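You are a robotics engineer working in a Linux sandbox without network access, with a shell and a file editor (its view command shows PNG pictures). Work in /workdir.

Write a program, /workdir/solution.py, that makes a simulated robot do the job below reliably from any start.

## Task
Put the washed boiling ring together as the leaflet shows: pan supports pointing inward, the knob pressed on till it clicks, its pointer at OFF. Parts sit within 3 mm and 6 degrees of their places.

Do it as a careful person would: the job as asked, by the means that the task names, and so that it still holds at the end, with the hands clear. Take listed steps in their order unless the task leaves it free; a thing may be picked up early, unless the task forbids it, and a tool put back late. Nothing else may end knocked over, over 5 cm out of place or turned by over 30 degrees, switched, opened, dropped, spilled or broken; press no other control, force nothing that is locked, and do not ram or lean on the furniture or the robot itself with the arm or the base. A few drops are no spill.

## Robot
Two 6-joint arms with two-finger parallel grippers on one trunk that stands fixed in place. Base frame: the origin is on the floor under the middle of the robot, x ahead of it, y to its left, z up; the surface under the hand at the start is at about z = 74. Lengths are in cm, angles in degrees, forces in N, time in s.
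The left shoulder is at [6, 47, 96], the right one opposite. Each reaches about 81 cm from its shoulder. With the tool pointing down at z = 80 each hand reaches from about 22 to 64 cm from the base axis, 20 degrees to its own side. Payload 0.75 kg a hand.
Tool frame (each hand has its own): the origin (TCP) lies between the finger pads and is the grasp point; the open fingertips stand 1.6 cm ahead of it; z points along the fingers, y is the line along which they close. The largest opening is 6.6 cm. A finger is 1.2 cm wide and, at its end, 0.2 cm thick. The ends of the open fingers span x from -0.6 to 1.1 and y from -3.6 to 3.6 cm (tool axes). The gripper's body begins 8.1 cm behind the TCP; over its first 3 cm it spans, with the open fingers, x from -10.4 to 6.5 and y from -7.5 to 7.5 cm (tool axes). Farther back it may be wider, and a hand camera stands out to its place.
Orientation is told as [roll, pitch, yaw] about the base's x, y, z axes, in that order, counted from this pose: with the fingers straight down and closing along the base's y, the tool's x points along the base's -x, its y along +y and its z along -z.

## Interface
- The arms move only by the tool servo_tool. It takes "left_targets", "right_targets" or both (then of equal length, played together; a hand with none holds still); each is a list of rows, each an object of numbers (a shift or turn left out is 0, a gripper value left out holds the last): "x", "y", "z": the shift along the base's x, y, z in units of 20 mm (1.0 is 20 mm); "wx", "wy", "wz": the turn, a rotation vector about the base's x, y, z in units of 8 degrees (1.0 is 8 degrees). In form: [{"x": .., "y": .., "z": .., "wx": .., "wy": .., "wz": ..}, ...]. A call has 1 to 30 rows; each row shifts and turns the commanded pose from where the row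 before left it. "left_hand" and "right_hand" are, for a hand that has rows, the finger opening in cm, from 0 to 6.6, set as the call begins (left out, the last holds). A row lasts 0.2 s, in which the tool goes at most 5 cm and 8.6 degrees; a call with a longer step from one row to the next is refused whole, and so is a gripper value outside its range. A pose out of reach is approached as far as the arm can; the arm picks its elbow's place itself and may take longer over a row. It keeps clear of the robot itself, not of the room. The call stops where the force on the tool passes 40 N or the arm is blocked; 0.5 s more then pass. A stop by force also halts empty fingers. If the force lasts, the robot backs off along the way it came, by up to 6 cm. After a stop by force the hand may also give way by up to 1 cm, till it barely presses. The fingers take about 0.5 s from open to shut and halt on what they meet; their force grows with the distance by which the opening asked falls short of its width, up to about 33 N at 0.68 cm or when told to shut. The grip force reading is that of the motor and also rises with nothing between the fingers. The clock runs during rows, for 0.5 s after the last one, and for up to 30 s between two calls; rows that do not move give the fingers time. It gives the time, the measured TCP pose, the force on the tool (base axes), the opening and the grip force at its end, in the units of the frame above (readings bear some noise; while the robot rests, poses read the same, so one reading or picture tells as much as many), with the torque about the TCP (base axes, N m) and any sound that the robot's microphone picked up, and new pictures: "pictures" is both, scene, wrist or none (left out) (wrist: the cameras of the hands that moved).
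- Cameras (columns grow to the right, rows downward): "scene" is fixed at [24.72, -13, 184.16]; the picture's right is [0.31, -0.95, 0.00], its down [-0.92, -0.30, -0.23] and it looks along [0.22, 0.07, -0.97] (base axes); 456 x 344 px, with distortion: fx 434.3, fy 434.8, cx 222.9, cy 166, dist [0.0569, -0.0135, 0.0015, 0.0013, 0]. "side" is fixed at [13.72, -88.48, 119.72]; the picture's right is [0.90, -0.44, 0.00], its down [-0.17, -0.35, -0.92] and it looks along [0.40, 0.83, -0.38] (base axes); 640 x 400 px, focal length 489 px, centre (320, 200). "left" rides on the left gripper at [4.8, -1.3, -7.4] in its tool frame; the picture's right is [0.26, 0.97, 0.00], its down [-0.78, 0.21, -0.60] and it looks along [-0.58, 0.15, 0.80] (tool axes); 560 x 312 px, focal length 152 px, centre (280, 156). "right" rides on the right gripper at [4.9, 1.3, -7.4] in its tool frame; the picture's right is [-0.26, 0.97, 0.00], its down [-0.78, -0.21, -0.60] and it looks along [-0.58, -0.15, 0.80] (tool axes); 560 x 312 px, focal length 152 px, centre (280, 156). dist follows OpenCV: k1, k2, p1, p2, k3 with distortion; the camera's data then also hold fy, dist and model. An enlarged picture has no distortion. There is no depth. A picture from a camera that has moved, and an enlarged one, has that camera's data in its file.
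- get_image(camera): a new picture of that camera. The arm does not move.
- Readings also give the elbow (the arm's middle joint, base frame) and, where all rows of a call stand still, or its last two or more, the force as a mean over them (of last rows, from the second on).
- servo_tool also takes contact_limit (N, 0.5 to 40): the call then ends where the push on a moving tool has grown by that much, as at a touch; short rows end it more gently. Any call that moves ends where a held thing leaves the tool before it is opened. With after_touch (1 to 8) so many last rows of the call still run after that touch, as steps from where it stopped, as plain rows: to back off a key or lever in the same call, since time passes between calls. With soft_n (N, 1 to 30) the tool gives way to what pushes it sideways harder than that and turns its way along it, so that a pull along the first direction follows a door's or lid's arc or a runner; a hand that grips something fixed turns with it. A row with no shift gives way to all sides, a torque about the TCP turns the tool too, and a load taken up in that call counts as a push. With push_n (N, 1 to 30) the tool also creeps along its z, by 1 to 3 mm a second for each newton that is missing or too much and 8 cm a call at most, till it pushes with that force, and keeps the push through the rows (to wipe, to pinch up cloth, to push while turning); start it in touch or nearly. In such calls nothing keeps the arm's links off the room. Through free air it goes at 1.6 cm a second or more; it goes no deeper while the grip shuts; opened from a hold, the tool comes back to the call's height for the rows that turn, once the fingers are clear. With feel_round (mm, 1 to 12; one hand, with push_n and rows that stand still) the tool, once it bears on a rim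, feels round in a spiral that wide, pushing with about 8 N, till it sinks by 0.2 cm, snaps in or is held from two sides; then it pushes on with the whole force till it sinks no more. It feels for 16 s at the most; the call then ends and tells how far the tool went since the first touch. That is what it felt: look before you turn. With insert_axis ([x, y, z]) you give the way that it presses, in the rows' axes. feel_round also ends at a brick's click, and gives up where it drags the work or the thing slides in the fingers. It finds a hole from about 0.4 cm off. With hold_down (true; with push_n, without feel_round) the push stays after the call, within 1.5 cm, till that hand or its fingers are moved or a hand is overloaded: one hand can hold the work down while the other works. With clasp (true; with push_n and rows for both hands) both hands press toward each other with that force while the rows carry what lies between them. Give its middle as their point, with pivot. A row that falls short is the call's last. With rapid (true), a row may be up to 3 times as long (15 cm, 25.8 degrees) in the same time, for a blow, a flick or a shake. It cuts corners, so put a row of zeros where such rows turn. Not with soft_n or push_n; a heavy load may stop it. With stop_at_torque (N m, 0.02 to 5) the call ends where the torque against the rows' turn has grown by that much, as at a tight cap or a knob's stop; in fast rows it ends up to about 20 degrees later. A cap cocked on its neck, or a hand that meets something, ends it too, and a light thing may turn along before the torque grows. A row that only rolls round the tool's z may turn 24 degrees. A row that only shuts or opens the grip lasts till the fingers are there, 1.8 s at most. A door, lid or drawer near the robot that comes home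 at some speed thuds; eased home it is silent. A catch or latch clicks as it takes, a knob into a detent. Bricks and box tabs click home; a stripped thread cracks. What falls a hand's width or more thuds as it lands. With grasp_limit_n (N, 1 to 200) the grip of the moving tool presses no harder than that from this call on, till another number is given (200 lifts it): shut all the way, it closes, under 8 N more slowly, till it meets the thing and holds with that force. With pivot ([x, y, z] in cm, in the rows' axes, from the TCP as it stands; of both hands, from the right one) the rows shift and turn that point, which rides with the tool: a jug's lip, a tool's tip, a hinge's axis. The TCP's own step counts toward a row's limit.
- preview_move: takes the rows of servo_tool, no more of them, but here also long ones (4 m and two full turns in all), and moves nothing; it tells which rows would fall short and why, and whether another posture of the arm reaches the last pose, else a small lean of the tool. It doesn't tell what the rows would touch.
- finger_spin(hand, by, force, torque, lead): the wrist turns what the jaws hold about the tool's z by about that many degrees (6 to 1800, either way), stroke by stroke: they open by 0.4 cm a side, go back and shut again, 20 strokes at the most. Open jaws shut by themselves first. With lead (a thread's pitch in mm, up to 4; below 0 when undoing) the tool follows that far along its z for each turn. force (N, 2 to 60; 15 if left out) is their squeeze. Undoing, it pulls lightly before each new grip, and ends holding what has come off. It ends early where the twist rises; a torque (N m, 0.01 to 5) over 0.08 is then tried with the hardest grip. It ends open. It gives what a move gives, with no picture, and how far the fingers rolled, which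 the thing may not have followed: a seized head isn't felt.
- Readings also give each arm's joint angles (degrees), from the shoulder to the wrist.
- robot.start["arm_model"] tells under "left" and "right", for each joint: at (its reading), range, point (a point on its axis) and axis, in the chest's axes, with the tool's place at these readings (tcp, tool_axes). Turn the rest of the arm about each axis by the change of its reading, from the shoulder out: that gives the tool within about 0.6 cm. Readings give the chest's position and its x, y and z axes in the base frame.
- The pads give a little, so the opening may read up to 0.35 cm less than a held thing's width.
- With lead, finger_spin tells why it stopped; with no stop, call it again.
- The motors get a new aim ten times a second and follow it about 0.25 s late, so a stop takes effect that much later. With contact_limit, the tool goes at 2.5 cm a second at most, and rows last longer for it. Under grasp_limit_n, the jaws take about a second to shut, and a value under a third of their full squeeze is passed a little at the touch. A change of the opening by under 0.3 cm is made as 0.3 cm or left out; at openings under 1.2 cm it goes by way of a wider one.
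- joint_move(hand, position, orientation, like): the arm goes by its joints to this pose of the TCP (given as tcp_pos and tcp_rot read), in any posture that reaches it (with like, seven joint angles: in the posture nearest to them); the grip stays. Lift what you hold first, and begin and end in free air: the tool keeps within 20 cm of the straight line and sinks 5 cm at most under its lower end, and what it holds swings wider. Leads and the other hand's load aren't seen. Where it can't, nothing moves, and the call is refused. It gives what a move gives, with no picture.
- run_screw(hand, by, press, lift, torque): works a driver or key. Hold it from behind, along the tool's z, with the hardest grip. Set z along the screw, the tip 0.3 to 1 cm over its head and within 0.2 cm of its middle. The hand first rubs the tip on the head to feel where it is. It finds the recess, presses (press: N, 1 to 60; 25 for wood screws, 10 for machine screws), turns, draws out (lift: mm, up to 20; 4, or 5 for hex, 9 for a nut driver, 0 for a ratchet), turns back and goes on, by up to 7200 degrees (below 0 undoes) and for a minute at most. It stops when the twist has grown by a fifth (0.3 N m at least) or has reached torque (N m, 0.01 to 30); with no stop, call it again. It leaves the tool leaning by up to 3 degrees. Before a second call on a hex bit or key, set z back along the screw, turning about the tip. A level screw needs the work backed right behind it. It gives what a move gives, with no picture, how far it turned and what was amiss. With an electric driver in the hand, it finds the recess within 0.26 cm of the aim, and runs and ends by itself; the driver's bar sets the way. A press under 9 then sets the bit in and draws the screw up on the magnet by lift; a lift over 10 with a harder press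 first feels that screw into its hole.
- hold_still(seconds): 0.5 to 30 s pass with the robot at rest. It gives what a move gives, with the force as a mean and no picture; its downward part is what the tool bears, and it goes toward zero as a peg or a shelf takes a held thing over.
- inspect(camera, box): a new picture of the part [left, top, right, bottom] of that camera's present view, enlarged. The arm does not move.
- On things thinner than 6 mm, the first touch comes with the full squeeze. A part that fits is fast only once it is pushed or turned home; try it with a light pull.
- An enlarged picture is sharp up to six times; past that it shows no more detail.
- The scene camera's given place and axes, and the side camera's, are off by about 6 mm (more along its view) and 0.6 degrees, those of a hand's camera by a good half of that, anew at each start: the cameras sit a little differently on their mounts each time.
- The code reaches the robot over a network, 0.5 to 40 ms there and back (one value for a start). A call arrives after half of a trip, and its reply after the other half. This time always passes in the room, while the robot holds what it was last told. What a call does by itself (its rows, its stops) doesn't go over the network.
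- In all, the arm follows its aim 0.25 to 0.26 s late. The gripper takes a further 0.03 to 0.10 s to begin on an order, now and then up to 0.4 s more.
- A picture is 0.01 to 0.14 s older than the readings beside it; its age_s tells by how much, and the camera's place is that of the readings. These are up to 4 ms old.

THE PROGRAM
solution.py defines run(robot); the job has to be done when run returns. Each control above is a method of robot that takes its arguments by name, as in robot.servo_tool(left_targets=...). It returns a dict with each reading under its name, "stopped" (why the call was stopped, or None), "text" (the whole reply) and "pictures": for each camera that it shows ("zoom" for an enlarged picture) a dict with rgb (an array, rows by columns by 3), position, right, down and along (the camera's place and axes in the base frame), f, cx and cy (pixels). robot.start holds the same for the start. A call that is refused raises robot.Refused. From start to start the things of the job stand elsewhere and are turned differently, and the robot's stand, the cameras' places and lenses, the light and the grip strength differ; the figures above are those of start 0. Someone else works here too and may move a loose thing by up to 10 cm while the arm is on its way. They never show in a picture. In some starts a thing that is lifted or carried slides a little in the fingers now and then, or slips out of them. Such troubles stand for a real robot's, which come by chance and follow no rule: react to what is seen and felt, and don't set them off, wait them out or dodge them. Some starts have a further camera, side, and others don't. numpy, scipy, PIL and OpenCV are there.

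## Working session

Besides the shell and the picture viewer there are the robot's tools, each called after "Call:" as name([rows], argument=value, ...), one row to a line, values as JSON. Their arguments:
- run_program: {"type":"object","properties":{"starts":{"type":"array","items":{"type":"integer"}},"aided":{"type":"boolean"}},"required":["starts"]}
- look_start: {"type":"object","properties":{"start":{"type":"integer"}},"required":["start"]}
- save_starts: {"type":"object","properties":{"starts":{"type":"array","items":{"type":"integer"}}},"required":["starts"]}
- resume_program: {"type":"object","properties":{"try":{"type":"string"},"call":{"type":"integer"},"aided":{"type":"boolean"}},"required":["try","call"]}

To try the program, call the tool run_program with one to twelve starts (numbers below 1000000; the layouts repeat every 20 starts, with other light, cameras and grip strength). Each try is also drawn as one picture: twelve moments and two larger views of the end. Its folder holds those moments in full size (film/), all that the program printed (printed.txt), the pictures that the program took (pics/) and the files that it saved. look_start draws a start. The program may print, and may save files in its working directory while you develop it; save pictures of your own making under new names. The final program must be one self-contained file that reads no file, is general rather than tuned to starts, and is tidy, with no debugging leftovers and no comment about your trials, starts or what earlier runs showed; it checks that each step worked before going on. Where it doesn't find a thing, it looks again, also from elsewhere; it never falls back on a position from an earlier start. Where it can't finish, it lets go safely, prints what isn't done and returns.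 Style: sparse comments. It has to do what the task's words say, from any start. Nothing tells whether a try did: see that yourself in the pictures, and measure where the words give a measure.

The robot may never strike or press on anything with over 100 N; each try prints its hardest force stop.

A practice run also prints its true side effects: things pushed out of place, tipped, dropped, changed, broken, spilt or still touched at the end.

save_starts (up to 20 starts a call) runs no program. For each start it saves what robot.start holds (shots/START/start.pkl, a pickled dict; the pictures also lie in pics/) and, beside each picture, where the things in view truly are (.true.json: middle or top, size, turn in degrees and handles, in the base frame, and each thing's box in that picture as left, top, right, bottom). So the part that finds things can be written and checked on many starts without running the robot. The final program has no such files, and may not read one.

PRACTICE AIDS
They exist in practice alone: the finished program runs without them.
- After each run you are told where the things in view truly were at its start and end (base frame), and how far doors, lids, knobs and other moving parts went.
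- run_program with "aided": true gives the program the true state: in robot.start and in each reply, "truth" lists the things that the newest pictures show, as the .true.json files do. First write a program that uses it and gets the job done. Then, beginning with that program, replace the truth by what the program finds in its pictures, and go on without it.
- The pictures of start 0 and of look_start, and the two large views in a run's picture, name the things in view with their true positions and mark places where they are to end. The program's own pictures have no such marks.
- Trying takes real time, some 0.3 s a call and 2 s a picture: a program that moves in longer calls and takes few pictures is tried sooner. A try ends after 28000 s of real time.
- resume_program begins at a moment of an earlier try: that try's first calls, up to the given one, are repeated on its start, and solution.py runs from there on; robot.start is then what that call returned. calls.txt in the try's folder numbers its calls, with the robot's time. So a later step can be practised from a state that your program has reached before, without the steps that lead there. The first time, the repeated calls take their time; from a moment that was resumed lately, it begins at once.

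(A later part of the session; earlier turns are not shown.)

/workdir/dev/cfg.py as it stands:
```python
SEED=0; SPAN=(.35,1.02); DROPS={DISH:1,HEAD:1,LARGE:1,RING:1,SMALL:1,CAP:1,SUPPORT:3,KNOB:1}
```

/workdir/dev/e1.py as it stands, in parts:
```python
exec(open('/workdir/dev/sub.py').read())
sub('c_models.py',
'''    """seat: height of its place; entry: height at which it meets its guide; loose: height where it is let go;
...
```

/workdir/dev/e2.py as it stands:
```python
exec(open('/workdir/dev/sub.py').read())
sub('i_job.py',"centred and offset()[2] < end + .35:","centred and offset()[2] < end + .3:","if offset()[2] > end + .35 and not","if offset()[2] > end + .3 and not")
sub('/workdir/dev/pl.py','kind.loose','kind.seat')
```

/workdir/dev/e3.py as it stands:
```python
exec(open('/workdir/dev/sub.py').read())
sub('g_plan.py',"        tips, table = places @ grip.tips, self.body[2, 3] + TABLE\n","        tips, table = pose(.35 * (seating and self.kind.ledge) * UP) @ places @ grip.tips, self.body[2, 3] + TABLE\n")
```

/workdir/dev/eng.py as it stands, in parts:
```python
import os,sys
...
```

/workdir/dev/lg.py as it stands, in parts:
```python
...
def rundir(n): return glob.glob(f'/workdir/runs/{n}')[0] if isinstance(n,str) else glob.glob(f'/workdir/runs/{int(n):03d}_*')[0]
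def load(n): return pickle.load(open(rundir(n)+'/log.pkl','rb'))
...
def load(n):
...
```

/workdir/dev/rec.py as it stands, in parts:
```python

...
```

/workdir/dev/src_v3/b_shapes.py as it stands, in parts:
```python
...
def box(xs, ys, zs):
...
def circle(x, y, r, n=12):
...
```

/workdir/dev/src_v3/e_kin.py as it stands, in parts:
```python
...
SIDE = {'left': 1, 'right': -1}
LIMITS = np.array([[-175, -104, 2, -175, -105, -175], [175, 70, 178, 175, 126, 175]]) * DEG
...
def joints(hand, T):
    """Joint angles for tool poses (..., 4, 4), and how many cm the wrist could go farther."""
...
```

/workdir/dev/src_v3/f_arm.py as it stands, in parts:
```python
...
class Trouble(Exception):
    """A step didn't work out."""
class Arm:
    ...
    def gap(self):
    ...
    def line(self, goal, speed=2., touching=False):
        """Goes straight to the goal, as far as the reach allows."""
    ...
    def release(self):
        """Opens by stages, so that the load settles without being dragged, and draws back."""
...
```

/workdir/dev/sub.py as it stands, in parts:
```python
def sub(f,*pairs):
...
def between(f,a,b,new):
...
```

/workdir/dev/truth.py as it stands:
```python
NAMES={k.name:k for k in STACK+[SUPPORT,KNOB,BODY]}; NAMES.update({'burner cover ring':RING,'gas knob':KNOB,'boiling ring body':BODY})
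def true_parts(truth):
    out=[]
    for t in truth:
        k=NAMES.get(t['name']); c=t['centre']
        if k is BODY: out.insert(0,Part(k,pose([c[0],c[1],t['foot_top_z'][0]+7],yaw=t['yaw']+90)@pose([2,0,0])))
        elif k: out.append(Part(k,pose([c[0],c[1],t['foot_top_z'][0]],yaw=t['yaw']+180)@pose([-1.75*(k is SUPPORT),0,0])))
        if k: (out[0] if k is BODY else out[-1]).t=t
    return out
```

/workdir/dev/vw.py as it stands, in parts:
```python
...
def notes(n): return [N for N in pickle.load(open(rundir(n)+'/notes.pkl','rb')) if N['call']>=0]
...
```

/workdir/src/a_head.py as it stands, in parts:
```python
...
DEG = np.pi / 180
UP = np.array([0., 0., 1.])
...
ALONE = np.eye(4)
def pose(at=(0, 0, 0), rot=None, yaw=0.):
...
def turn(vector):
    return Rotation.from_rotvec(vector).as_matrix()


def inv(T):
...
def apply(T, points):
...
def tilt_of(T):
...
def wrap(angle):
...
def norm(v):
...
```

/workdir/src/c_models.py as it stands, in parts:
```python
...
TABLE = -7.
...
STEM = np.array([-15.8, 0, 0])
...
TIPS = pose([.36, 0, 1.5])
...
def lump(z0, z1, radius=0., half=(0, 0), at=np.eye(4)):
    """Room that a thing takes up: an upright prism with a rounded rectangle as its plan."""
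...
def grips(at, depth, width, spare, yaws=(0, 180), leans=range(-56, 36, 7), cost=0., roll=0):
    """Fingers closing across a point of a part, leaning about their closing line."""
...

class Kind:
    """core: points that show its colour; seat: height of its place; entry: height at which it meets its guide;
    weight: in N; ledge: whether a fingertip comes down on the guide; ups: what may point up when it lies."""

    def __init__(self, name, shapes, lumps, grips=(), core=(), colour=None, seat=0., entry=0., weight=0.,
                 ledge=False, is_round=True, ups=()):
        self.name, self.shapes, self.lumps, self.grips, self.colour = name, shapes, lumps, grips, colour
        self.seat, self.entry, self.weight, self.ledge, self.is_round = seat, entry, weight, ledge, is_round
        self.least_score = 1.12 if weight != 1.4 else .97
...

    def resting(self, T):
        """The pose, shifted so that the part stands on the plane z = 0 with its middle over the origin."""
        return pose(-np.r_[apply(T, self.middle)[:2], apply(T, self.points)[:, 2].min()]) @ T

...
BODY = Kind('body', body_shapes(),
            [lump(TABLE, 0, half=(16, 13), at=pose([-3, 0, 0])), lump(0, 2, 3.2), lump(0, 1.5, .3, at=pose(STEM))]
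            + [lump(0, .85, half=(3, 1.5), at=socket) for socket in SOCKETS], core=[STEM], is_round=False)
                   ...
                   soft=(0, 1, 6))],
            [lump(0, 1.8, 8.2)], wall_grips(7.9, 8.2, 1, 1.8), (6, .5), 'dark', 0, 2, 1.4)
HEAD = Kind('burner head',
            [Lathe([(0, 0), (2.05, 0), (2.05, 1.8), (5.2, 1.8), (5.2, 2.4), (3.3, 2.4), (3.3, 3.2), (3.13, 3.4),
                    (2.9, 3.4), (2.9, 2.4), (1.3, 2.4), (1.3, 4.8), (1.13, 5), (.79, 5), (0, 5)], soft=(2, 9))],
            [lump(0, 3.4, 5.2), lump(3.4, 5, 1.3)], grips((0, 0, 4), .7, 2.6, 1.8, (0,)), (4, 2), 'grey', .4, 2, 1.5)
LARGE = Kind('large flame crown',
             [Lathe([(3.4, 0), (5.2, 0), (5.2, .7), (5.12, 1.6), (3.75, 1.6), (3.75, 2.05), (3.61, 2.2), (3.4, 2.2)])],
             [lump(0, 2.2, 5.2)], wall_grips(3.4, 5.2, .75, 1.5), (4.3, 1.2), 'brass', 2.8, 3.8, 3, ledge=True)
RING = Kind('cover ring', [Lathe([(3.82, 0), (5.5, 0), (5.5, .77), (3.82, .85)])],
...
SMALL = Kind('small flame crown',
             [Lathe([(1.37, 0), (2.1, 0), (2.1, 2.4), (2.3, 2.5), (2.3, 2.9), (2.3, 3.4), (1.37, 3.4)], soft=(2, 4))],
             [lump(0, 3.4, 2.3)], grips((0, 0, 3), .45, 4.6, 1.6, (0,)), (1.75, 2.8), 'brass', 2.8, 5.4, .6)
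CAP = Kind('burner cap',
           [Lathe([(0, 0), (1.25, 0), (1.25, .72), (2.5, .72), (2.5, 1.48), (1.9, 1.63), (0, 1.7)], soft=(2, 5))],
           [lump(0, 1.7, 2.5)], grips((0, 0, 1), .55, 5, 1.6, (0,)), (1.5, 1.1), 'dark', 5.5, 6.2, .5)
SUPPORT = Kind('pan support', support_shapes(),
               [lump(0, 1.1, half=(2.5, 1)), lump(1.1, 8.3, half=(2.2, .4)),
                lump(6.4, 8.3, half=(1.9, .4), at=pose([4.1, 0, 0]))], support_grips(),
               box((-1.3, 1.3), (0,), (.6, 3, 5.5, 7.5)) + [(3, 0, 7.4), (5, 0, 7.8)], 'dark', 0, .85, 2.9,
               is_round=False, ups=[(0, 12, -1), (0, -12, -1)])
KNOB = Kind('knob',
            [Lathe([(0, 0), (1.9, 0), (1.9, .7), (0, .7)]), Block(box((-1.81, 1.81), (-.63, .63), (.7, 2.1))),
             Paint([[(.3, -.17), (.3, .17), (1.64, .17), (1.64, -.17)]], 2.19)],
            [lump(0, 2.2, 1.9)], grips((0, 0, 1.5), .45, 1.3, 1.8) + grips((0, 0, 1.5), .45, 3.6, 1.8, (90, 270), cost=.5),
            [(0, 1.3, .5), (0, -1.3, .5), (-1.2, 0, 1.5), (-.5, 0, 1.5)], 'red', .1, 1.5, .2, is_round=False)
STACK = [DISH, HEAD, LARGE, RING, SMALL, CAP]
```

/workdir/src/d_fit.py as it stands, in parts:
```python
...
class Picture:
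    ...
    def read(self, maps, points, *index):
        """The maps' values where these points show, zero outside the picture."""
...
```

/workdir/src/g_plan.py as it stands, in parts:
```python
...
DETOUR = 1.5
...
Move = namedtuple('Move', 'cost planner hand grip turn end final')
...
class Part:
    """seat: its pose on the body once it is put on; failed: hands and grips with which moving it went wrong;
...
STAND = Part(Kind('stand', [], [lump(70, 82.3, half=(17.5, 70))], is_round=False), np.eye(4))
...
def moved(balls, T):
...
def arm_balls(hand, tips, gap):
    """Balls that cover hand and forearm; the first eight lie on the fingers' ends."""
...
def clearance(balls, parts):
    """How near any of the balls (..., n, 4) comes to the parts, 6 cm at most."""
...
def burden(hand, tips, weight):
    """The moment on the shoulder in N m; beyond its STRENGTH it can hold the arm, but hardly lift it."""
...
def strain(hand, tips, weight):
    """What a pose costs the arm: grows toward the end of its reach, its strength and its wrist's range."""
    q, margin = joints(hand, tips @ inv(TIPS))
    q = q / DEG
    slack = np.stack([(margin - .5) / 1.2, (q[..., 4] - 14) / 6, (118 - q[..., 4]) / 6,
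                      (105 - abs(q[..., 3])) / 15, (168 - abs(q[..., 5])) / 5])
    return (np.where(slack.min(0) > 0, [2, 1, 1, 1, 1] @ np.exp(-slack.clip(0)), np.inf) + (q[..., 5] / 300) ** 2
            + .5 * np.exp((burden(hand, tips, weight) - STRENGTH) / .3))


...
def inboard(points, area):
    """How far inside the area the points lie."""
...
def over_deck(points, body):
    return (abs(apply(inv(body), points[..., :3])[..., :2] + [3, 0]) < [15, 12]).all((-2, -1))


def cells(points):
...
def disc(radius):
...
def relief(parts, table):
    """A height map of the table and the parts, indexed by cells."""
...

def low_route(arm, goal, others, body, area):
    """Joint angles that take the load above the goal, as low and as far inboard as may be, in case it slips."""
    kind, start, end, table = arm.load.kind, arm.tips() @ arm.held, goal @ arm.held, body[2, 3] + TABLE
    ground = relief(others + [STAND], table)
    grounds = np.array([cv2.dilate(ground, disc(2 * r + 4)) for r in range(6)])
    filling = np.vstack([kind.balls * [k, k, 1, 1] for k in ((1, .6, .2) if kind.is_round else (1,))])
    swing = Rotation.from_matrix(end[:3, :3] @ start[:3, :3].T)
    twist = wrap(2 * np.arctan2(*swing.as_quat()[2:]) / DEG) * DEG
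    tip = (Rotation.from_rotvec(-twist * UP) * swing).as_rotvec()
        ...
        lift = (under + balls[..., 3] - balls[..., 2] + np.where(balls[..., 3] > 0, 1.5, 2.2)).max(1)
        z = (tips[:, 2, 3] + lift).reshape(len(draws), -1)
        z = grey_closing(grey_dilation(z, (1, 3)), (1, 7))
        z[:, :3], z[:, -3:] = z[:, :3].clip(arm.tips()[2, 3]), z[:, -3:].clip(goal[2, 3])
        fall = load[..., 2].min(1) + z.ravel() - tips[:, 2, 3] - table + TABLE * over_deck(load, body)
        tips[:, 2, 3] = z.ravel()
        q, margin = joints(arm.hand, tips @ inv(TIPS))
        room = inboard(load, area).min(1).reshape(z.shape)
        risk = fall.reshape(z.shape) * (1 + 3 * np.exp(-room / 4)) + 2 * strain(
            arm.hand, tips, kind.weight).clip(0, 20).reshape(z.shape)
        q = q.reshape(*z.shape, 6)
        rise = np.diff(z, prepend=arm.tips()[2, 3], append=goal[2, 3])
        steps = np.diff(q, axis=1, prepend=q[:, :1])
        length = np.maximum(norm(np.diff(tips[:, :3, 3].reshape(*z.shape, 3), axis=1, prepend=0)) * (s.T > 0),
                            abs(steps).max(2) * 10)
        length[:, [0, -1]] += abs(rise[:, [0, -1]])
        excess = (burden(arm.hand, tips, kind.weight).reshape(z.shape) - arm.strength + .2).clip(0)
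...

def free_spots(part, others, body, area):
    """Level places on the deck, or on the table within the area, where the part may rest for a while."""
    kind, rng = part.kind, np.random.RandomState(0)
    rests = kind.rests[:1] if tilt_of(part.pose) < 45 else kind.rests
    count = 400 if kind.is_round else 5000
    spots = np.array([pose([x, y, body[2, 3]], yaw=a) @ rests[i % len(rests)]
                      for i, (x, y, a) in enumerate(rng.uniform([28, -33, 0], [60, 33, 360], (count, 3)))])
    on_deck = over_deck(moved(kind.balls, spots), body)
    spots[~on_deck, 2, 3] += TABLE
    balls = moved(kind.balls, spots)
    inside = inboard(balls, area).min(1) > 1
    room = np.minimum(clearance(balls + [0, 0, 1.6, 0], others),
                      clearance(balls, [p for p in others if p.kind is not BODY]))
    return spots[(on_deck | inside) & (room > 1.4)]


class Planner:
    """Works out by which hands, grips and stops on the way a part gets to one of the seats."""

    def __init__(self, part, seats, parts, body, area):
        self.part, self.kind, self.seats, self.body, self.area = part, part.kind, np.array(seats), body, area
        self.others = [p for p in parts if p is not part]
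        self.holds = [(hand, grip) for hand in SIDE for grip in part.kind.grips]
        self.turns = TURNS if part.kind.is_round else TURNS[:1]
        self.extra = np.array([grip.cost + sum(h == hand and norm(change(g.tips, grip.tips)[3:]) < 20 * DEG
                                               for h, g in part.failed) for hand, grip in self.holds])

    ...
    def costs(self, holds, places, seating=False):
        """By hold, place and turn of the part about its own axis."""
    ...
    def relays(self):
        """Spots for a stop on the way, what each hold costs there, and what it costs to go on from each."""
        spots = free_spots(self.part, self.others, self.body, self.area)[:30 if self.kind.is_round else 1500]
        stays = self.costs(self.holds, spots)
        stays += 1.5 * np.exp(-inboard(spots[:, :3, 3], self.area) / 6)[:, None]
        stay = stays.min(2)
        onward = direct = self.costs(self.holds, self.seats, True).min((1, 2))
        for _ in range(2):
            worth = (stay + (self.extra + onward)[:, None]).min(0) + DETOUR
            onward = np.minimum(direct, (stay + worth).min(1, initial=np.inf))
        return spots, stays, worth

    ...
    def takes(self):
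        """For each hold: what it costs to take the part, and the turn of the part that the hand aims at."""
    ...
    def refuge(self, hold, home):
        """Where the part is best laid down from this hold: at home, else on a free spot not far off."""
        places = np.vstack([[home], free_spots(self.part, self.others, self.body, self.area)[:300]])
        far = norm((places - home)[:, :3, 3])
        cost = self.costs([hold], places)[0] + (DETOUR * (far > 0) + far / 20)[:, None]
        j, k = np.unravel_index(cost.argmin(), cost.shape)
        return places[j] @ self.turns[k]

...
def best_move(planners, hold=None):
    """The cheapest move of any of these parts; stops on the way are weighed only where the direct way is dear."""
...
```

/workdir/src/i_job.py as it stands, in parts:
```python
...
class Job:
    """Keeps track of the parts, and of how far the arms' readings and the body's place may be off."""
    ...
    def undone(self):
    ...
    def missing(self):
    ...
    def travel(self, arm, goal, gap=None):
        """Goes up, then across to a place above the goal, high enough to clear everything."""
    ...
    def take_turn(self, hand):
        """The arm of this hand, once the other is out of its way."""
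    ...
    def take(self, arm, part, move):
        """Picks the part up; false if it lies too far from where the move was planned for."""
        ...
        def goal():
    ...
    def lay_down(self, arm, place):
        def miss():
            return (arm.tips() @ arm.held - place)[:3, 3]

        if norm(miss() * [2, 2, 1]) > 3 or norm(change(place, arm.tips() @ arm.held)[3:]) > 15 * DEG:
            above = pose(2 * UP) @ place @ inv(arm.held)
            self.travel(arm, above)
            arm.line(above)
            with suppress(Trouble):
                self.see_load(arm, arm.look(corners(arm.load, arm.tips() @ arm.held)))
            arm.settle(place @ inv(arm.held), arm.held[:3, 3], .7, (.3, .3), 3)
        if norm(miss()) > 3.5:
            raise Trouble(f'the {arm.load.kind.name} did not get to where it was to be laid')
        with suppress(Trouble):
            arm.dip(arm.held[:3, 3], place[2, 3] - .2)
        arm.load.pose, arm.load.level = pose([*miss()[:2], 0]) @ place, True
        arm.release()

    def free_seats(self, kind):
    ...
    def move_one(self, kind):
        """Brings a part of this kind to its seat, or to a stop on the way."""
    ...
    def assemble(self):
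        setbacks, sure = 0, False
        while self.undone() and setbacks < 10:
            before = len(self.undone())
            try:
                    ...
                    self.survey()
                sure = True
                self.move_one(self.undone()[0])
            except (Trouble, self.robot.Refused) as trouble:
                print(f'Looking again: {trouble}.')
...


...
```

```bash
cd /workdir; cat > /tmp/e.py <<'E'
exec(open('/workdir/dev/sub.py').read())
between('c_models.py','class Kind:','    def resting(self','''def steep_grips(at, depth, width, yaws=(0,)):
    """From the side or from below, for a part that has toppled."""
    return grips(at, depth, width, 1.8, yaws, [s * a for a in (70, 85, 100, 112, 120, 128, 136) for s in (1, -1)], .5)


class Kind:
    """core: points that show its colour; seat: height of its place; entry: height at which it meets its guide;
    weight: in N; ledge: whether a fingertip comes down on the guide; steep: further grips for when it has toppled;
    ups: what may point up when it is let go on its way back from there."""

    def __init__(self, name, shapes, lumps, grips=(), core=(), colour=None, seat=0., entry=0., weight=0.,
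                 ledge=False, is_round=True, steep=(), ups=None, least_score=1.12):
        self.name, self.shapes, self.lumps, self.grips, self.colour = name, shapes, lumps, grips, colour
        self.seat, self.entry, self.weight, self.ledge, self.is_round = seat, entry, weight, ledge, is_round
        self.steep, self.least_score = list(steep), least_score
        self.core = np.array([(x, y, core[1]) for x, y in circle(0, 0, core[0])] if is_round else core)
        self.clouds = [apply(T, [(x + u, y + v, z) for x, y, z in box(*np.outer(half, (-1, 0, 1)))
                                 for u, v in circle(0, 0, radius, 12)]) for T, half, radius in lumps]
        self.points = np.unique(np.vstack(self.clouds).round(3), axis=0)
        self.balls = np.pad(self.points, ((0, 0), (0, 1)))
        self.middle = (self.points.min(0) + self.points.max(0)) / 2
        self.radius = norm(self.points - self.middle).max()
        ups = ups or [(x, y, 1) for a in (20, 35, 50, 60, 68, 76) for x, y in
                      circle(0, 0, np.tan(a * DEG), 1 if is_round else 12)]
        self.rests = [self.resting(pose(rot=Rotation.align_vectors([UP], [up])[0].as_matrix())) for up in (UP, *ups)]

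''')
sub('c_models.py',"'dark', 0, 2, 1.4)","'dark', 0, 2, 1.4, least_score=.97)",
"'grey', .4, 2, 1.5)","'grey', .4, 2, 1.5,\n            steep=steep_grips((0, 0, .7), .5, 4.1))",
"'brass', 2.8, 3.8, 3, ledge=True)","'brass', 2.8, 3.8, 3, ledge=True,\n             steep=steep_grips((0, 4.3, .7), .3, 1.8, (0, 180)))",
"'brass', 2.8, 5.4, .6)","'brass', 2.8, 5.4, .6,\n             steep=steep_grips((0, 0, 1.1), .45, 4.35))",
"'dark', 5.5, 6.2, .5)","'dark', 5.5, 6.2, .5,\n           steep=steep_grips((0, 0, .85), .3, 5))",
"""grips((0, 0, 1.5), .45, 1.3, 1.8) + grips((0, 0, 1.5), .45, 3.6, 1.8, (90, 270), cost=.5),""","""
            grips((0, 0, 1.5), .45, 1.3, 1.8) + grips((0, 0, 1.5), .45, 3.6, 1.8, (90, 270), cost=.5),""",
"[lump(0, 2.2, 1.9)], \n","[lump(0, 2.2, 1.9)],\n",
"'red', .1, 1.5, .2, is_round=False)","'red', .1, 1.5, .2, is_round=False,\n            steep=steep_grips((0, 0, .35), .35, 3.8, range(0, 360, 30)))")
between('g_plan.py','def free_spots(','class Planner:','''def tipped(kind, places):
    """The tilt of these places, unless the part stays so when it is let go."""
    return np.arccos(places[..., 2, 2].clip(-1, 1)) / DEG * (kind is not SUPPORT)


def free_spots(part, others, body, area):
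    """Places on the deck, or on the table within the area, where the part may be let go for a while."""
    kind, rng = part.kind, np.random.RandomState(0)
    rests = kind.rests[:1] if tilt_of(part.pose) < 45 else kind.rests
    count = min(400 * len(rests), 5000) if kind.is_round else 5000
    spots = np.array([pose([x, y, body[2, 3]], yaw=a) @ rests[i % len(rests)]
                      for i, (x, y, a) in enumerate(rng.uniform([28, -33, 0], [60, 33, 360], (count, 3)))])
    on_deck, falls = over_deck(moved(kind.balls, spots), body), tipped(kind, spots) > 1
    spots[:, 2, 3] += TABLE * ~on_deck + .5 * falls
    balls = moved(kind.balls, spots)
    inside = inboard(balls, area).min(1) > 1 + 2 * falls
    room = np.minimum(clearance(balls + [0, 0, 1.6, 0], others),
                      clearance(balls, [p for p in others if p.kind is not BODY]))
    return spots[np.where(on_deck, ~falls, inside) & (room > 1.4 + falls)][:25 * len(rests) if kind.is_round else 1500]


''')
sub('g_plan.py','''        self.holds = [(hand, grip) for hand in SIDE for grip in part.kind.grips]
''','''        self.holds = [(hand, grip) for hand in SIDE
                      for grip in part.kind.grips + part.kind.steep * int(tilt_of(part.pose) > 55)]
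''','''self.body, self.area)[:30 if self.kind.is_round else 1500]
''','''self.body, self.area)
''','''        stay = stays.min(2)
''','''        stay, tilt = stays.min(2), tipped(self.kind, spots)
''','''            worth = (stay + (self.extra + onward)[:, None]).min(0) + DETOUR
''','''            worth = np.where(tilt > 1, 5 + (tilt / 25) ** 2, (stay + (self.extra + onward)[:, None]).min(0) + DETOUR)
''','''(DETOUR * (far > 0) + far / 20)[:, None]''','''(DETOUR * (far > 0) + far / 20 + tipped(self.kind, places) / 10)[:, None]''',
'''        risk = fall.reshape(z.shape) * (1''','''        risk = fall.reshape(z.shape) ** 1.5 / 2 * (1''')
sub('i_job.py','''        arm.load.pose, arm.load.level = pose([*miss()[:2], 0]) @ place, True
''','''        arm.load.pose, arm.load.level = pose([*miss()[:2], 0]) @ place, True
        arm.load.sure &= tilt_of(place) < 8
''','''                sure = True
                self.move_one(self.undone()[0])
''','''                if self.undone():
                    self.move_one(self.undone()[0])
                sure = not self.missing()
''')
E
python /tmp/e.py; cd dev; python rt.py 036_start11 | tail -6; cat > fl.py <<'E'
from eng import *
import sys,time
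exec(open('truth.py').read())
NS=pickle.load(open(rundir('036_start11')+'/notes.pkl','rb')); d=pickle.loads([N for N in NS if N['call']==-1 and N['at']<430][-1]['state'])
parts=[Part(NAMES[n],T) for n,T,_ in d['parts']]
for p,(n,T,s) in zip(parts,d['parts']): p.seat=s
body=parts[0].pose
for kind in (SMALL,CAP,KNOB,HEAD,LARGE):
  for xy,tilt,az in (((48,32),180,0),((48,32),90,0),((40,33),120,100),((58,30),180,0)):
    T=pose([*xy,74],yaw=az)@kind.resting(pose(rot=turn([0,tilt*DEG,0]))); p=Part(kind,T); t0=time.time()
    seat=body@(pose(STEM+kind.seat*UP,yaw=90) if kind is KNOB else pose(kind.seat*UP))
    try:
        m=best_move([Planner(p,[seat],[q for q in parts if q.kind is not kind]+[p],body,d['area'])])
        print(kind.name[:9],xy,tilt,m.hand,f'cost {m.cost:.1f} final {m.final} end tilt {tilt_of(m.end):.0f}',m.end[:3,3].round(),'hand',round(180-tilt_of(T@m.turn@m.grip.tips)),round(180-tilt_of(m.end@m.grip.tips)),f'{time.time()-t0:.0f}s')
    except Trouble as e: print(kind.name,xy,tilt,e)
E
python fl.py
```

```text
start11 support l 2 2 2 3 4 4 4 4 9 9 9 9 9 9 9 9 11 11 0.2s
start11 support l 4 4 9 9 9 9 11 15 16 16 16 16 16 16 15 15 11 11 0.2s
start11 support r 2 2 2 2 3 3 3 3 3 3 4 4 4 9 9 9 11 11 0.2s
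start11 support l 11 11 11 12 12 16 15 16 16 17 18 18 17 15 15 14 11 11 0.2s
start11 knob r 3 3 2 2 9 9 9 11 11 15 17 18 18 18 18 14 12 12 0.2s
start11 knob r 3 3 2 6 9 9 12 15 18 18 18 17 17 13 12 11 11 11 0.1s
small fla (48, 32) 180 left cost 18.0 final False end tilt 76 [52. 32. 77.] hand 60 44 8s
small fla (48, 32) 90 left cost 4.4 final True end tilt 0 [48. 11. 84.] hand 39 56 9s
small fla (40, 33) 120 left cost 9.3 final False end tilt 35 [50. 32. 76.] hand 35 51 10s
small fla (58, 30) 180 left cost 18.0 final False end tilt 76 [52. 32. 77.] hand 60 44 10s
burner ca (48, 32) 180 left cost 19.8 final False end tilt 76 [52. 31. 77.] hand 60 44 9s
burner ca (48, 32) 90 left cost 3.5 final True end tilt 0 [48. 11. 86.] hand 34 56 9s
burner ca (40, 33) 120 left cost 9.3 final False end tilt 35 [50. 31. 76.] hand 35 51 9s
burner ca (58, 30) 180 left cost 19.9 final False end tilt 76 [52. 31. 77.] hand 60 44 9s
knob (48, 32) 180 left cost 18.5 final False end tilt 76 [54. 32. 76.] hand 60 44 7s
knob (48, 32) 90 left cost 8.2 final False end tilt 20 [36. 31. 75.] hand 20 50 7s
knob (40, 33) 120 left cost 9.8 final False end tilt 35 [46. 32. 76.] hand 45 50 7s
knob (58, 30) 180 left cost 19.0 final False end tilt 76 [54. 32. 76.] hand 44 60 7s
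burner he (48, 32) 180 left cost 16.4 final False end tilt 68 [50. 33. 79.] hand 60 52 4s
burner he (48, 32) 90 left cost 7.5 final False end tilt 20 [52. 34. 76.] hand 39 36 4s
burner he (40, 33) 120 left cost 8.7 final False end tilt 20 [52. 34. 76.] hand 51 50 4s
burner he (58, 30) 180 left cost 16.5 final False end tilt 68 [50. 33. 79.] hand 60 52 4s
large fla (48, 32) 180 left cost 16.9 final False end tilt 68 [50. 32. 79.] hand 52 63 9s
large fla (48, 32) 90 left cost 7.6 final False end tilt 20 [52. 33. 76.] hand 20 50 10s
large fla (40, 33) 120 left cost 8.7 final False end tilt 20 [52. 33. 76.] hand 51 50 9s
large fla (58, 30) 180 left cost 17.1 final False end tilt 68 [50. 32. 79.] hand 60 52 9s
```

```bash
cd /workdir; cat > /tmp/e.py <<'E'
exec(open('/workdir/dev/sub.py').read())
between('g_plan.py','def low_route(','def tipped(','''def curves(start, end, draws):
    """For each draw, poses from start to end; it tells how the way bends, and when and which way round it turns."""
    swing = Rotation.from_matrix(end[:3, :3] @ start[:3, :3].T)
    twist = wrap(2 * np.arctan2(*swing.as_quat()[2:]) / DEG) * DEG
    tip = (Rotation.from_rotvec(-twist * UP) * swing).as_rotvec()
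    s, way, d = np.linspace(0, 1, 36)[:, None], (end - start)[:3, 3], draws[:, None]
    t, twist = s ** np.exp(d[..., 4:5].clip(-2, 2) / 2), twist - 2 * np.pi * np.sign(twist) * (abs(d[..., 5:]) > .8)
    poses = np.tile(start, (len(draws), len(s), 1, 1))
    poses[..., :3, :3] = turn(t * twist * UP) @ turn(t * tip) @ start[:3, :3]
    poses[..., :3, 3] += s * way
    poses[..., :2, 3] += s * (1 - s) * ((1 - s) * d[..., :2] + s * d[..., 2:4]) * (15 + norm(way))
    return poses


def low_route(arm, goal, others, body, area):
    """Joint angles that take the load above the goal, as low and as far inboard as may be, in case it slips."""
    kind, start, table = arm.load.kind, arm.tips(), body[2, 3] + TABLE
    ground = relief(others + [STAND], table)
    grounds = np.array([cv2.dilate(ground, disc(2 * radius + 4)) for radius in range(6)])
    filling = np.vstack([kind.balls * [k, k, 1, 1] for k in ((1, .6, .2) if kind.is_round else (1,))])
    rng, best, path = np.random.RandomState(0), np.zeros(6), None
    for count, width in ((400, 1.5), (150, .6), (150, .3)):
        draws = best + rng.randn(count, 6) * np.linspace(0, width, count)[:, None] ** .5
        tips = curves(start @ arm.held, goal @ arm.held, draws) @ inv(arm.held)
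        balls = np.concatenate([moved(filling, tips @ arm.held), arm_balls(arm.hand, tips, arm.gap())], -2)
        z, radius = balls[..., 2], balls[..., 3]
        under = grounds[(radius.round().astype(int), *np.moveaxis(cells(balls), -1, 0))]
        height = tips[..., 2, 3] + (under + np.where(radius > 0, radius + 1.5, 2.2) - z).max(-1)
        height[:, 0], height[:, -1] = height[:, 0].clip(start[2, 3]), height[:, -1].clip(goal[2, 3])
        tips[..., 2, 3] = height = grey_closing(grey_dilation(height, (1, 3)), (1, 7))

        load, (q, margin) = moved(kind.balls, tips @ arm.held), joints(arm.hand, tips @ inv(TIPS))
        fall = load[..., 2].min(-1) - table + TABLE * over_deck(load, body)
        risk = fall ** 1.5 * (1 + 3 * np.exp(-inboard(load, area).min(-1) / 4))
        risk += 4 * strain(arm.hand, tips, kind.weight).clip(0, 20)
        turning = abs(np.diff(q, axis=1)).max(-1)
        length = np.maximum(norm(np.diff(tips[..., :3, 3], axis=1)), 10 * turning)
        rise = np.diff(height, prepend=start[2, 3])
        excess = (burden(arm.hand, tips, kind.weight) - arm.strength + .2).clip(0)
        cost = (risk * np.c_[rise[:, 0], length] + 600 * excess * rise.clip(0)).sum(1)
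        within = (margin > .1) & (q[..., 4] > 8 * DEG) & ((q > LIMITS[0] + 2 * DEG) & (q < LIMITS[1] - 2 * DEG)).all(-1)
        cost[~within.all(1) | (turning.max(1) > 25 * DEG)] = np.inf
        if np.isfinite(cost.min()):
            best, path = draws[cost.argmin()], q[cost.argmin()]
    return path


''')
sub('a_head.py','''    return Rotation.from_rotvec(vector).as_matrix()
''','''    return Rotation.from_rotvec(np.reshape(vector, (-1, 3))).as_matrix().reshape(np.shape(vector) + (3,))
''')
sub('g_plan.py','''(slack.min(0) > 0, [2, 1, 1, 1, 1] @ np.exp(-slack.clip(0)), np.inf)''','''(slack.min(-1) > 0, np.exp(-slack.clip(0)) @ [2, 1, 1, 1, 1], np.inf)''','''(168 - abs(q[..., 5])) / 5])''','''(168 - abs(q[..., 5])) / 5], -1)''',
'''    return (abs(apply(inv(body), points[..., :3])''','''    return (abs(apply(inv(body), points[..., :3])''')
E
python /tmp/e.py; cd dev; /usr/bin/time -f %MkB python rt.py 036_start11 035_start110 | cut -c1-90
```

```text
bash: /usr/bin/time: No such file or directory
```

```bash
cd /workdir/dev; python rt.py 036_start11 035_start110 | cut -c1-90 | grep 'support\|knob\|NONE'
```

```text
start11 support l 3 3 4 9 9 9 9 9 9 11 14 15 16 16 16 16 16 16 0.6s
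start11 support l 2 2 2 2 3 3 4 4 4 4 4 4 4 4 9 9 10 11 0.5s
start11 support l 4 4 4 9 9 9 9 11 11 15 16 16 16 16 16 16 15 15 0.6s
start11 support r 2 2 2 2 4 4 4 4 4 4 4 4 9 9 9 9 11 11 0.5s
start11 support l 9 9 11 11 11 16 16 16 18 18 18 18 14 14 13 12 11 11 0.5s
start11 knob r 3 3 3 9 9 11 11 17 17 18 18 18 18 13 12 12 11 11 0.3s
start11 knob r 3 2 2 2 2 2 2 9 9 9 10 10 10 10 11 11 11 11 0.4s
tart110 support r 3 2 2 2 2 2 3 4 4 5 9 9 9 9 9 11 11 11 0.7s
tart110 support l 11 11 11 11 12 13 13 12 11 11 11 11 11 11 11 11 11 11 0.6s
tart110 support r 2 2 2 2 2 2 2 2 2 5 5 5 5 9 9 10 10 11 0.8s
tart110 support l 11 11 11 11 11 11 11 11 11 11 11 11 11 11 11 11 11 11 0.6s
tart110 knob r 4 4 4 9 9 10 10 10 10 10 10 10 12 12 12 12 11 11 0.3s
```

View /workdir/v/a.png

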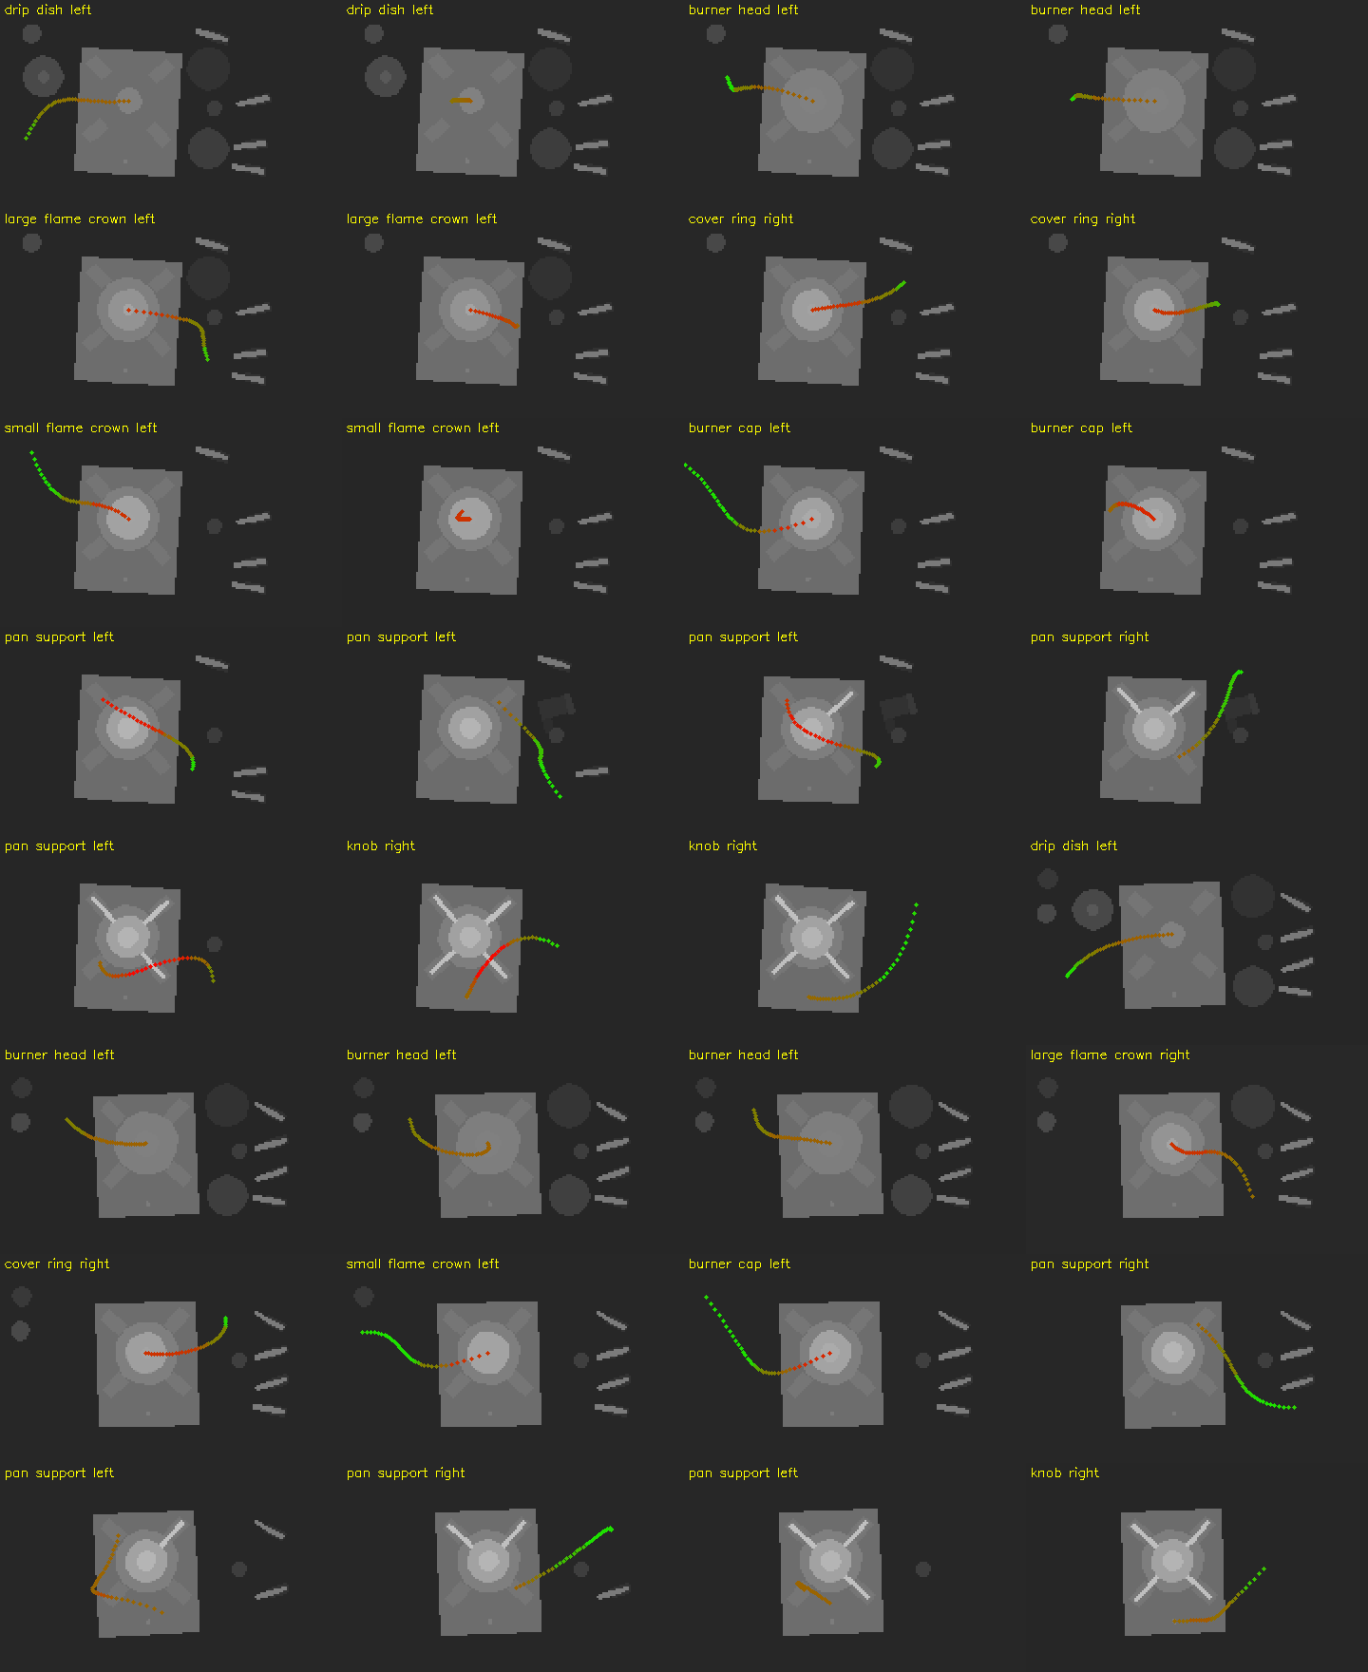

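```bash
cd /workdir; cat > /tmp/e.py <<'E'
exec(open('/workdir/dev/sub.py').read())
sub('g_plan.py','''        cost = (risk * np.c_[rise[:, 0], length] +''','''        length[:, -1] += height[:, -1] - goal[2, 3]
        cost = (risk * np.c_[rise[:, 0], length] +''','(1 + 3 * np.exp(-inboard(load','(1 + 2.5 * np.exp(-inboard(load')
E
python /tmp/e.py; cat > dev/x11.py <<'E'
# turns parts over on purpose before they are put on
def _main(R):
    J=Job(R); mo=J.move_one; left=dict(FLIP)
    def move_one(kind):
        if kind not in left: return mo(kind)
        want=left.pop(kind); part=[p for p in J.parts if p.kind is kind and p.seat is None][0]
        P=Planner(part,[ALONE],J.parts,J.body.pose,J.area); rng=np.random.RandomState(2); best=(np.inf,)
        spots=free_spots(part,P.others,J.body.pose,J.area); spots=spots[spots[:,2,3]<78][:25]
        places=np.array([pose(spots[i%len(spots)][:3,3]+1.5*UP,yaw=rng.uniform(0,360))@kind.resting(pose(rot=turn([0,rng.uniform(70,125)*DEG*rng.choice([-1,1]),0]) if kind is not SUPPORT else turn([rng.choice([-1,1])*rng.uniform(25,60)*DEG,0,0]))) for i in range(150 if kind.is_round else 2000)])
        cost=P.costs(P.holds,places)+np.array([c for c,_ in P.takes])[:,None,None]+np.array([abs(tilt_of(T)-want)/1.5 for T in places])[:,None]
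        i,j,k=np.unravel_index(cost.argmin(),cost.shape); m=Move(cost.min(),P,*P.holds[i],P.takes[i][1],places[j]@P.turns[k],False)
        arm=J.take_turn(m.hand)
        if not J.take(arm,part,m): left[kind]=want; return
        goal=m.end@inv(arm.held); J.travel(arm,goal); arm.line(goal); part.pose=m.end; arm.release(); part.sure=False
        raise Trouble(f'FLIP {kind.name} at tilt {tilt_of(m.end):.0f}')
    J.move_one=move_one; J.assemble(); print('Not put on',[k.name for k in J.undone()])
E
echo 'FLIP={HEAD:110,LARGE:110,SMALL:120,CAP:110,SUPPORT:45,KNOB:120}' > dev/cfg.py; dev/mk.sh rec.py truth.py dbg.py cfg.py x11.py; python -c "import solution"
```

```text
(no output)
```

Call:
run_program(starts=[13], aided=true)

```text
start 13: the program ran to its end; ended at 1712 s after 851 calls; force stops 0; side effects: none; picture: runs/037_start13/film.png
truly, at the start (base frame, cm): boiling ring body middle [49.1, 2.4, 78.5], turned -93.0 degrees; pan support middle [34.9, -30.6, 78.1], turned -82.0 degrees; pan support middle [41.0, -31.0, 78.1], turned -66.0 degrees; pan support middle [49.3, -31.5, 78.1], turned -109.0 degrees; pan support middle [56.4, -32.7, 78.1], turned -97.0 degrees; drip dish middle [36.9, 34.2, 74.9], turned 134.0 degrees; burner head middle [59.6, 25.1, 76.5], turned -76.0 degrees; large flame crown middle [35.6, -19.5, 75.1], turned -92.0 degrees; burner cover ring middle [63.1, -20.2, 74.4], turned -102.0 degrees; small flame crown middle [57.4, 38.3, 75.7], turned -1.0 degrees; burner cap middle [71.0, 29.4, 74.8], turned -156.0 degrees; gas knob middle [46.0, -19.5, 75.1], turned -94.0 degrees
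truly, at the end (base frame, cm): boiling ring body middle [49.1, 2.4, 78.5], turned -93.0 degrees; pan support middle [29.3, -30.8, 74.7], turned -89.0 degrees; pan support middle [38.7, -31.5, 74.7], turned -92.0 degrees; pan support middle [46.7, -27.9, 74.7], turned -125.0 degrees; pan support middle [39.6, 8.3, 85.1], turned -61.0 degrees; drip dish middle [51.2, 2.3, 81.9], turned 6.0 degrees; burner head middle [51.2, 2.3, 83.9], turned 130.0 degrees; large flame crown middle [51.1, 2.3, 84.9], turned 32.0 degrees; burner cover ring middle [51.1, 2.4, 85.8], turned -70.0 degrees; small flame crown middle [51.3, 2.2, 85.5], turned 1.0 degrees; burner cap middle [51.3, 2.1, 87.4], turned -169.0 degrees; gas knob middle [46.0, -19.5, 75.1], turned -94.0 degrees
Looking again: FLIP burner head at tilt 111.
Looking again: FLIP large flame crown at tilt 112.
Looking again: FLIP small flame crown at tilt 107.
Looking again: the body is not where it was.
Looking again: the burner cap is not where it was.
Looking again: the pan support is not where it was.
Looking again: the pan support is not where it was.
Looking again: the pan support is not where it was.
Looking again: the pan support is not where it was.
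Looking again: the pan support is not where it was.
Not put on ['pan support', 'pan support', 'pan support', 'pan support', 'knob']
 cpu 704
```

```bash
cd /workdir; grep 'Looking\|EXAMINE\|TAKE\|FAILED\|LAY\|Error\|line ' runs/037_start13/dbg.txt | cut -c1-180
```

```text
TAKE drip dish left lean -7 w 0.3 cost 0.3 at [37.29 34.23 73.81] tilt 0.6 yaw -0.0 #43 t=88
TAKE burner head left lean -56 w 2.6 cost 4.8 RELAY at [60.16 25.11 74.00] tilt 0.4 yaw -0.0 #92 t=154
Looking again: FLIP burner head at tilt 111.
  EXAMINE #140 burner head True 430 m0.84 [35.2 22.4 76.5] 0; 429 m0.84 [35.2 22.4 76.5] 0  TRUE c[-17.24 19.43 -4.50] err[-0.19 -0.06 0.01] tilt 0
TAKE burner head left lean -28 w 2.6 cost 0.6 at [35.22 22.43 74.03] tilt 0.0 yaw 53.4 #140 t=252
TAKE large flame crown right lean -49 w 1.8 cost 6.9 RELAY at [35.76 -19.70 74.08] tilt 0.3 yaw -0.0 #194 t=333
Looking again: FLIP large flame crown at tilt 112.
  EXAMINE #243 large flame crown True 453 m0.89 [34.3 -18.4 75.2] 0; 452 m0.89 [34.3 -18.4 75.2] 0  TRUE c[-15.89 -21.56 -5.90] err[-0.12 0.10 0.03] tilt 0
TAKE large flame crown right lean -28 w 1.8 cost 2.7 at [34.28 -18.44 74.10] tilt 0.2 yaw 106.4 #243 t=440
TAKE cover ring right lean -28 w 1.7 cost 1.5 at [63.43 -20.43 74.19] tilt 0.4 yaw -0.0 #294 t=515
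TAKE small flame crown left lean -56 w 4.6 cost 12.8 RELAY at [57.97 38.38 74.07] tilt 0.0 yaw 0.0 #357 t=594
Looking again: FLIP small flame crown at tilt 107.
  EXAMINE #404 small flame crown True 139 m0.73 [33.6 27.2 76.3] 85; 139 m0.72 [33.6 27.2 76.3] 85  TRUE c[-18.99 24.14 -4.80] err[-0.22 -0.17 -0.05] tilt 85
TAKE small flame crown left lean -49 w 4.6 cost 2.7 at [33.96 25.59 76.14] tilt 85.4 yaw 97.5 #404 t=677
   see_body FAILED #442 m=0.49 n=1073 q=0.33 d[0.0 -0.0 -0.0 0.0 0.1 -0.6] 
Looking again: the body is not where it was.
 LAY [38.67 27.99 74.14] tilt 0.0 yaw -129.6 #442
  EXAMINE #480 small flame crown True 176 m0.77 [38.9 28.0 75.8] 0; 175 m0.76 [38.9 28.0 75.8] 0  TRUE c[-13.73 25.12 -5.30] err[-0.02 -0.04 -0.08] tilt 0
TAKE small flame crown left lean -28 w 4.6 cost 0.9 at [38.91 28.02 74.09] tilt 0.4 yaw 105.0 #480 t=824
TAKE burner cap left lean -56 w 5.0 cost 6.8 RELAY at [71.68 29.40 74.17] tilt 0.1 yaw -0.0 #525 t=887
   see_part FAILED #530 m=0.00 n=0 q=0.00/0.00 d[0.0 0.0 0.0 0.0 0.0 0.0]  TRUE c[18.46 28.11 -6.20] err[0.36 0.10 0.04] tilt 0
Looking again: the burner cap is not where it was.
TAKE burner cap left lean -35 w 5.0 cost 1.4 at [71.68 29.40 74.17] tilt 0.1 yaw -0.0 #542 t=906
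TAKE pan support right lean -7 w 0.8 cost 2.1 RELAY at [35.28 -32.54 74.17] tilt 0.1 yaw 97.3 #594 t=992
   see_part FAILED #602 m=0.48 n=151 q=0.13/0.33 WIDE d[0.1 2.2 0.1 1.6 4.2 3.0]  TRUE c[-10.41 -34.39 -6.30] err[-4.40 0.88 3.43] tilt 95 yaw 91
Looking again: the pan support is not where it was.
   see_body FAILED #618 m=0.22 n=8 q=0.19 d[-0.0 -0.1 -0.1 -0.1 0.1 -0.1] 
   see_body FAILED #623 m=0.00 n=0 q=0.00 d[0.0 0.0 0.0 0.0 0.0 0.0] 
  EXAMINE #623 pan support True 187 m0.98 [38.9 -31.4 74.9] 95; 186 m0.98 [38.9 -31.4 74.9] 95  TRUE c[-10.41 -34.39 -6.30] err[-0.37 0.24 0.02] tilt 95 yaw 91
   see_body FAILED #633 m=0.00 n=0 q=0.00 d[0.0 0.0 0.0 0.0 0.0 0.0] 
  EXAMINE #633 pan support True 172 m0.96 [29.4 -30.7 74.8] 92; 172 m0.97 [29.4 -30.7 74.8] 92  TRUE c[-20.04 -34.19 -6.30] err[-0.21 0.23 -0.06] tilt 95 yaw 94
TAKE pan support right lean -39 w 4.4 cost 2.3 at [49.02 -33.46 74.16] tilt 0.4 yaw 71.0 #633 t=1080
   see_part FAILED #641 m=0.39 n=301 q=0.24/0.31 WIDE d[0.8 -0.2 0.7 5.7 3.4 -30.2]  TRUE c[0.32 -32.72 -2.80] err[-0.74 -1.12 0.08] tilt 16 yaw 76
Looking again: the pan support is not where it was.
   see_body FAILED #660 m=0.50 n=1 q=0.44 d[0.0 0.1 0.2 0.1 -0.1 0.0] 
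  EXAMINE #665 pan support True 203 m0.86 [46.8 -27.9 74.9] 96; 203 m0.86 [46.8 -27.9 74.9] 96  TRUE c[-2.81 -30.38 -6.30] err[-0.26 0.10 0.02] tilt 95 yaw 58
TAKE pan support right lean -39 w 4.4 cost 2.8 at [56.44 -34.77 74.17] tilt 0.5 yaw 82.8 #665 t=1181
TAKE pan support right lean -39 w 4.4 cost 3.1 at [56.35 -34.71 74.65] tilt 14.3 yaw 85.8 #675 t=1227
   see_part FAILED #680 m=0.17 n=316 q=0.12/0.16 d[-0.9 0.2 -0.3 3.3 -0.6 -12.2]  TRUE c[6.19 -32.12 -4.50] err[0.73 -1.75 1.57] tilt 65 yaw 104
Looking again: the pan support is not where it was.
   see_body FAILED #697 m=0.50 n=1 q=0.36 d[0.0 0.0 0.0 0.0 -0.0 0.0] 
  EXAMINE #702 pan support True 228 m0.94 [55.7 -30.2 76.5] 65; 37 m0.50 [56.7 -30.9 75.6] 21  TRUE c[6.19 -32.12 -4.50] err[-0.24 -0.04 -0.18] tilt 65 yaw 104
TAKE pan support right lean -42 w 0.8 cost 4.8 RELAY at [56.52 -34.66 76.29] tilt 64.6 yaw 101.1 #702 t=1313
 LAY [51.35 -20.12 74.17] tilt 0.0 yaw 82.0 #719
TAKE pan support right lean -39 w 4.4 cost 2.1 at [51.66 -20.12 74.17] tilt 0.0 yaw 82.0 #733 t=1379
   see_part FAILED #740 m=0.00 n=0 q=0.00/0.00 d[0.0 0.0 0.0 0.0 0.0 0.0]  TRUE c[1.69 -20.64 -2.90] err[-0.09 0.12 0.05] tilt 0 yaw 86
Looking again: the pan support is not where it was.
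  EXAMINE #763 pan support True 252 m0.88 [52.0 -18.5 78.1] 0; 100 m0.48 [52.9 -18.6 77.5] 14  TRUE c[1.69 -20.64 -2.90] err[-0.04 0.07 -0.18] tilt 0 yaw 86
TAKE pan support right lean -39 w 4.4 cost 3.1 at [51.78 -20.17 73.95] tilt 0.5 yaw 83.1 #763 t=1479
   see_part FAILED #771 m=0.26 n=345 q=0.18/0.20 d[0.1 -0.6 -0.1 0.4 -0.9 0.0]  TRUE c[1.49 -20.75 -4.50] err[0.27 0.13 1.37] tilt 65 yaw 113
Looking again: the pan support is not where it was.
  EXAMINE #795 pan support True 237 m0.94 [51.3 -18.8 76.4] 65; 237 m0.94 [51.3 -18.8 76.4] 65  TRUE c[1.10 -20.97 -4.50] err[-0.04 0.01 -0.27] tilt 65 yaw 122
TAKE pan support right lean -49 w 0.8 cost 5.4 RELAY at [53.50 -22.73 76.22] tilt 64.7 yaw 118.5 #795 t=1572
 LAY [39.86 6.33 81.18] tilt 0.0 yaw 103.9 #812
TAKE pan support right lean -39 w 4.4 cost 1.8 at [40.06 6.56 81.18] tilt 0.0 yaw 103.9 #826 t=1641
TAKE pan support left lean 40 w 4.4 cost 2.2 at [40.72 6.74 81.38] tilt 13.7 yaw 116.2 #839 t=1690
```

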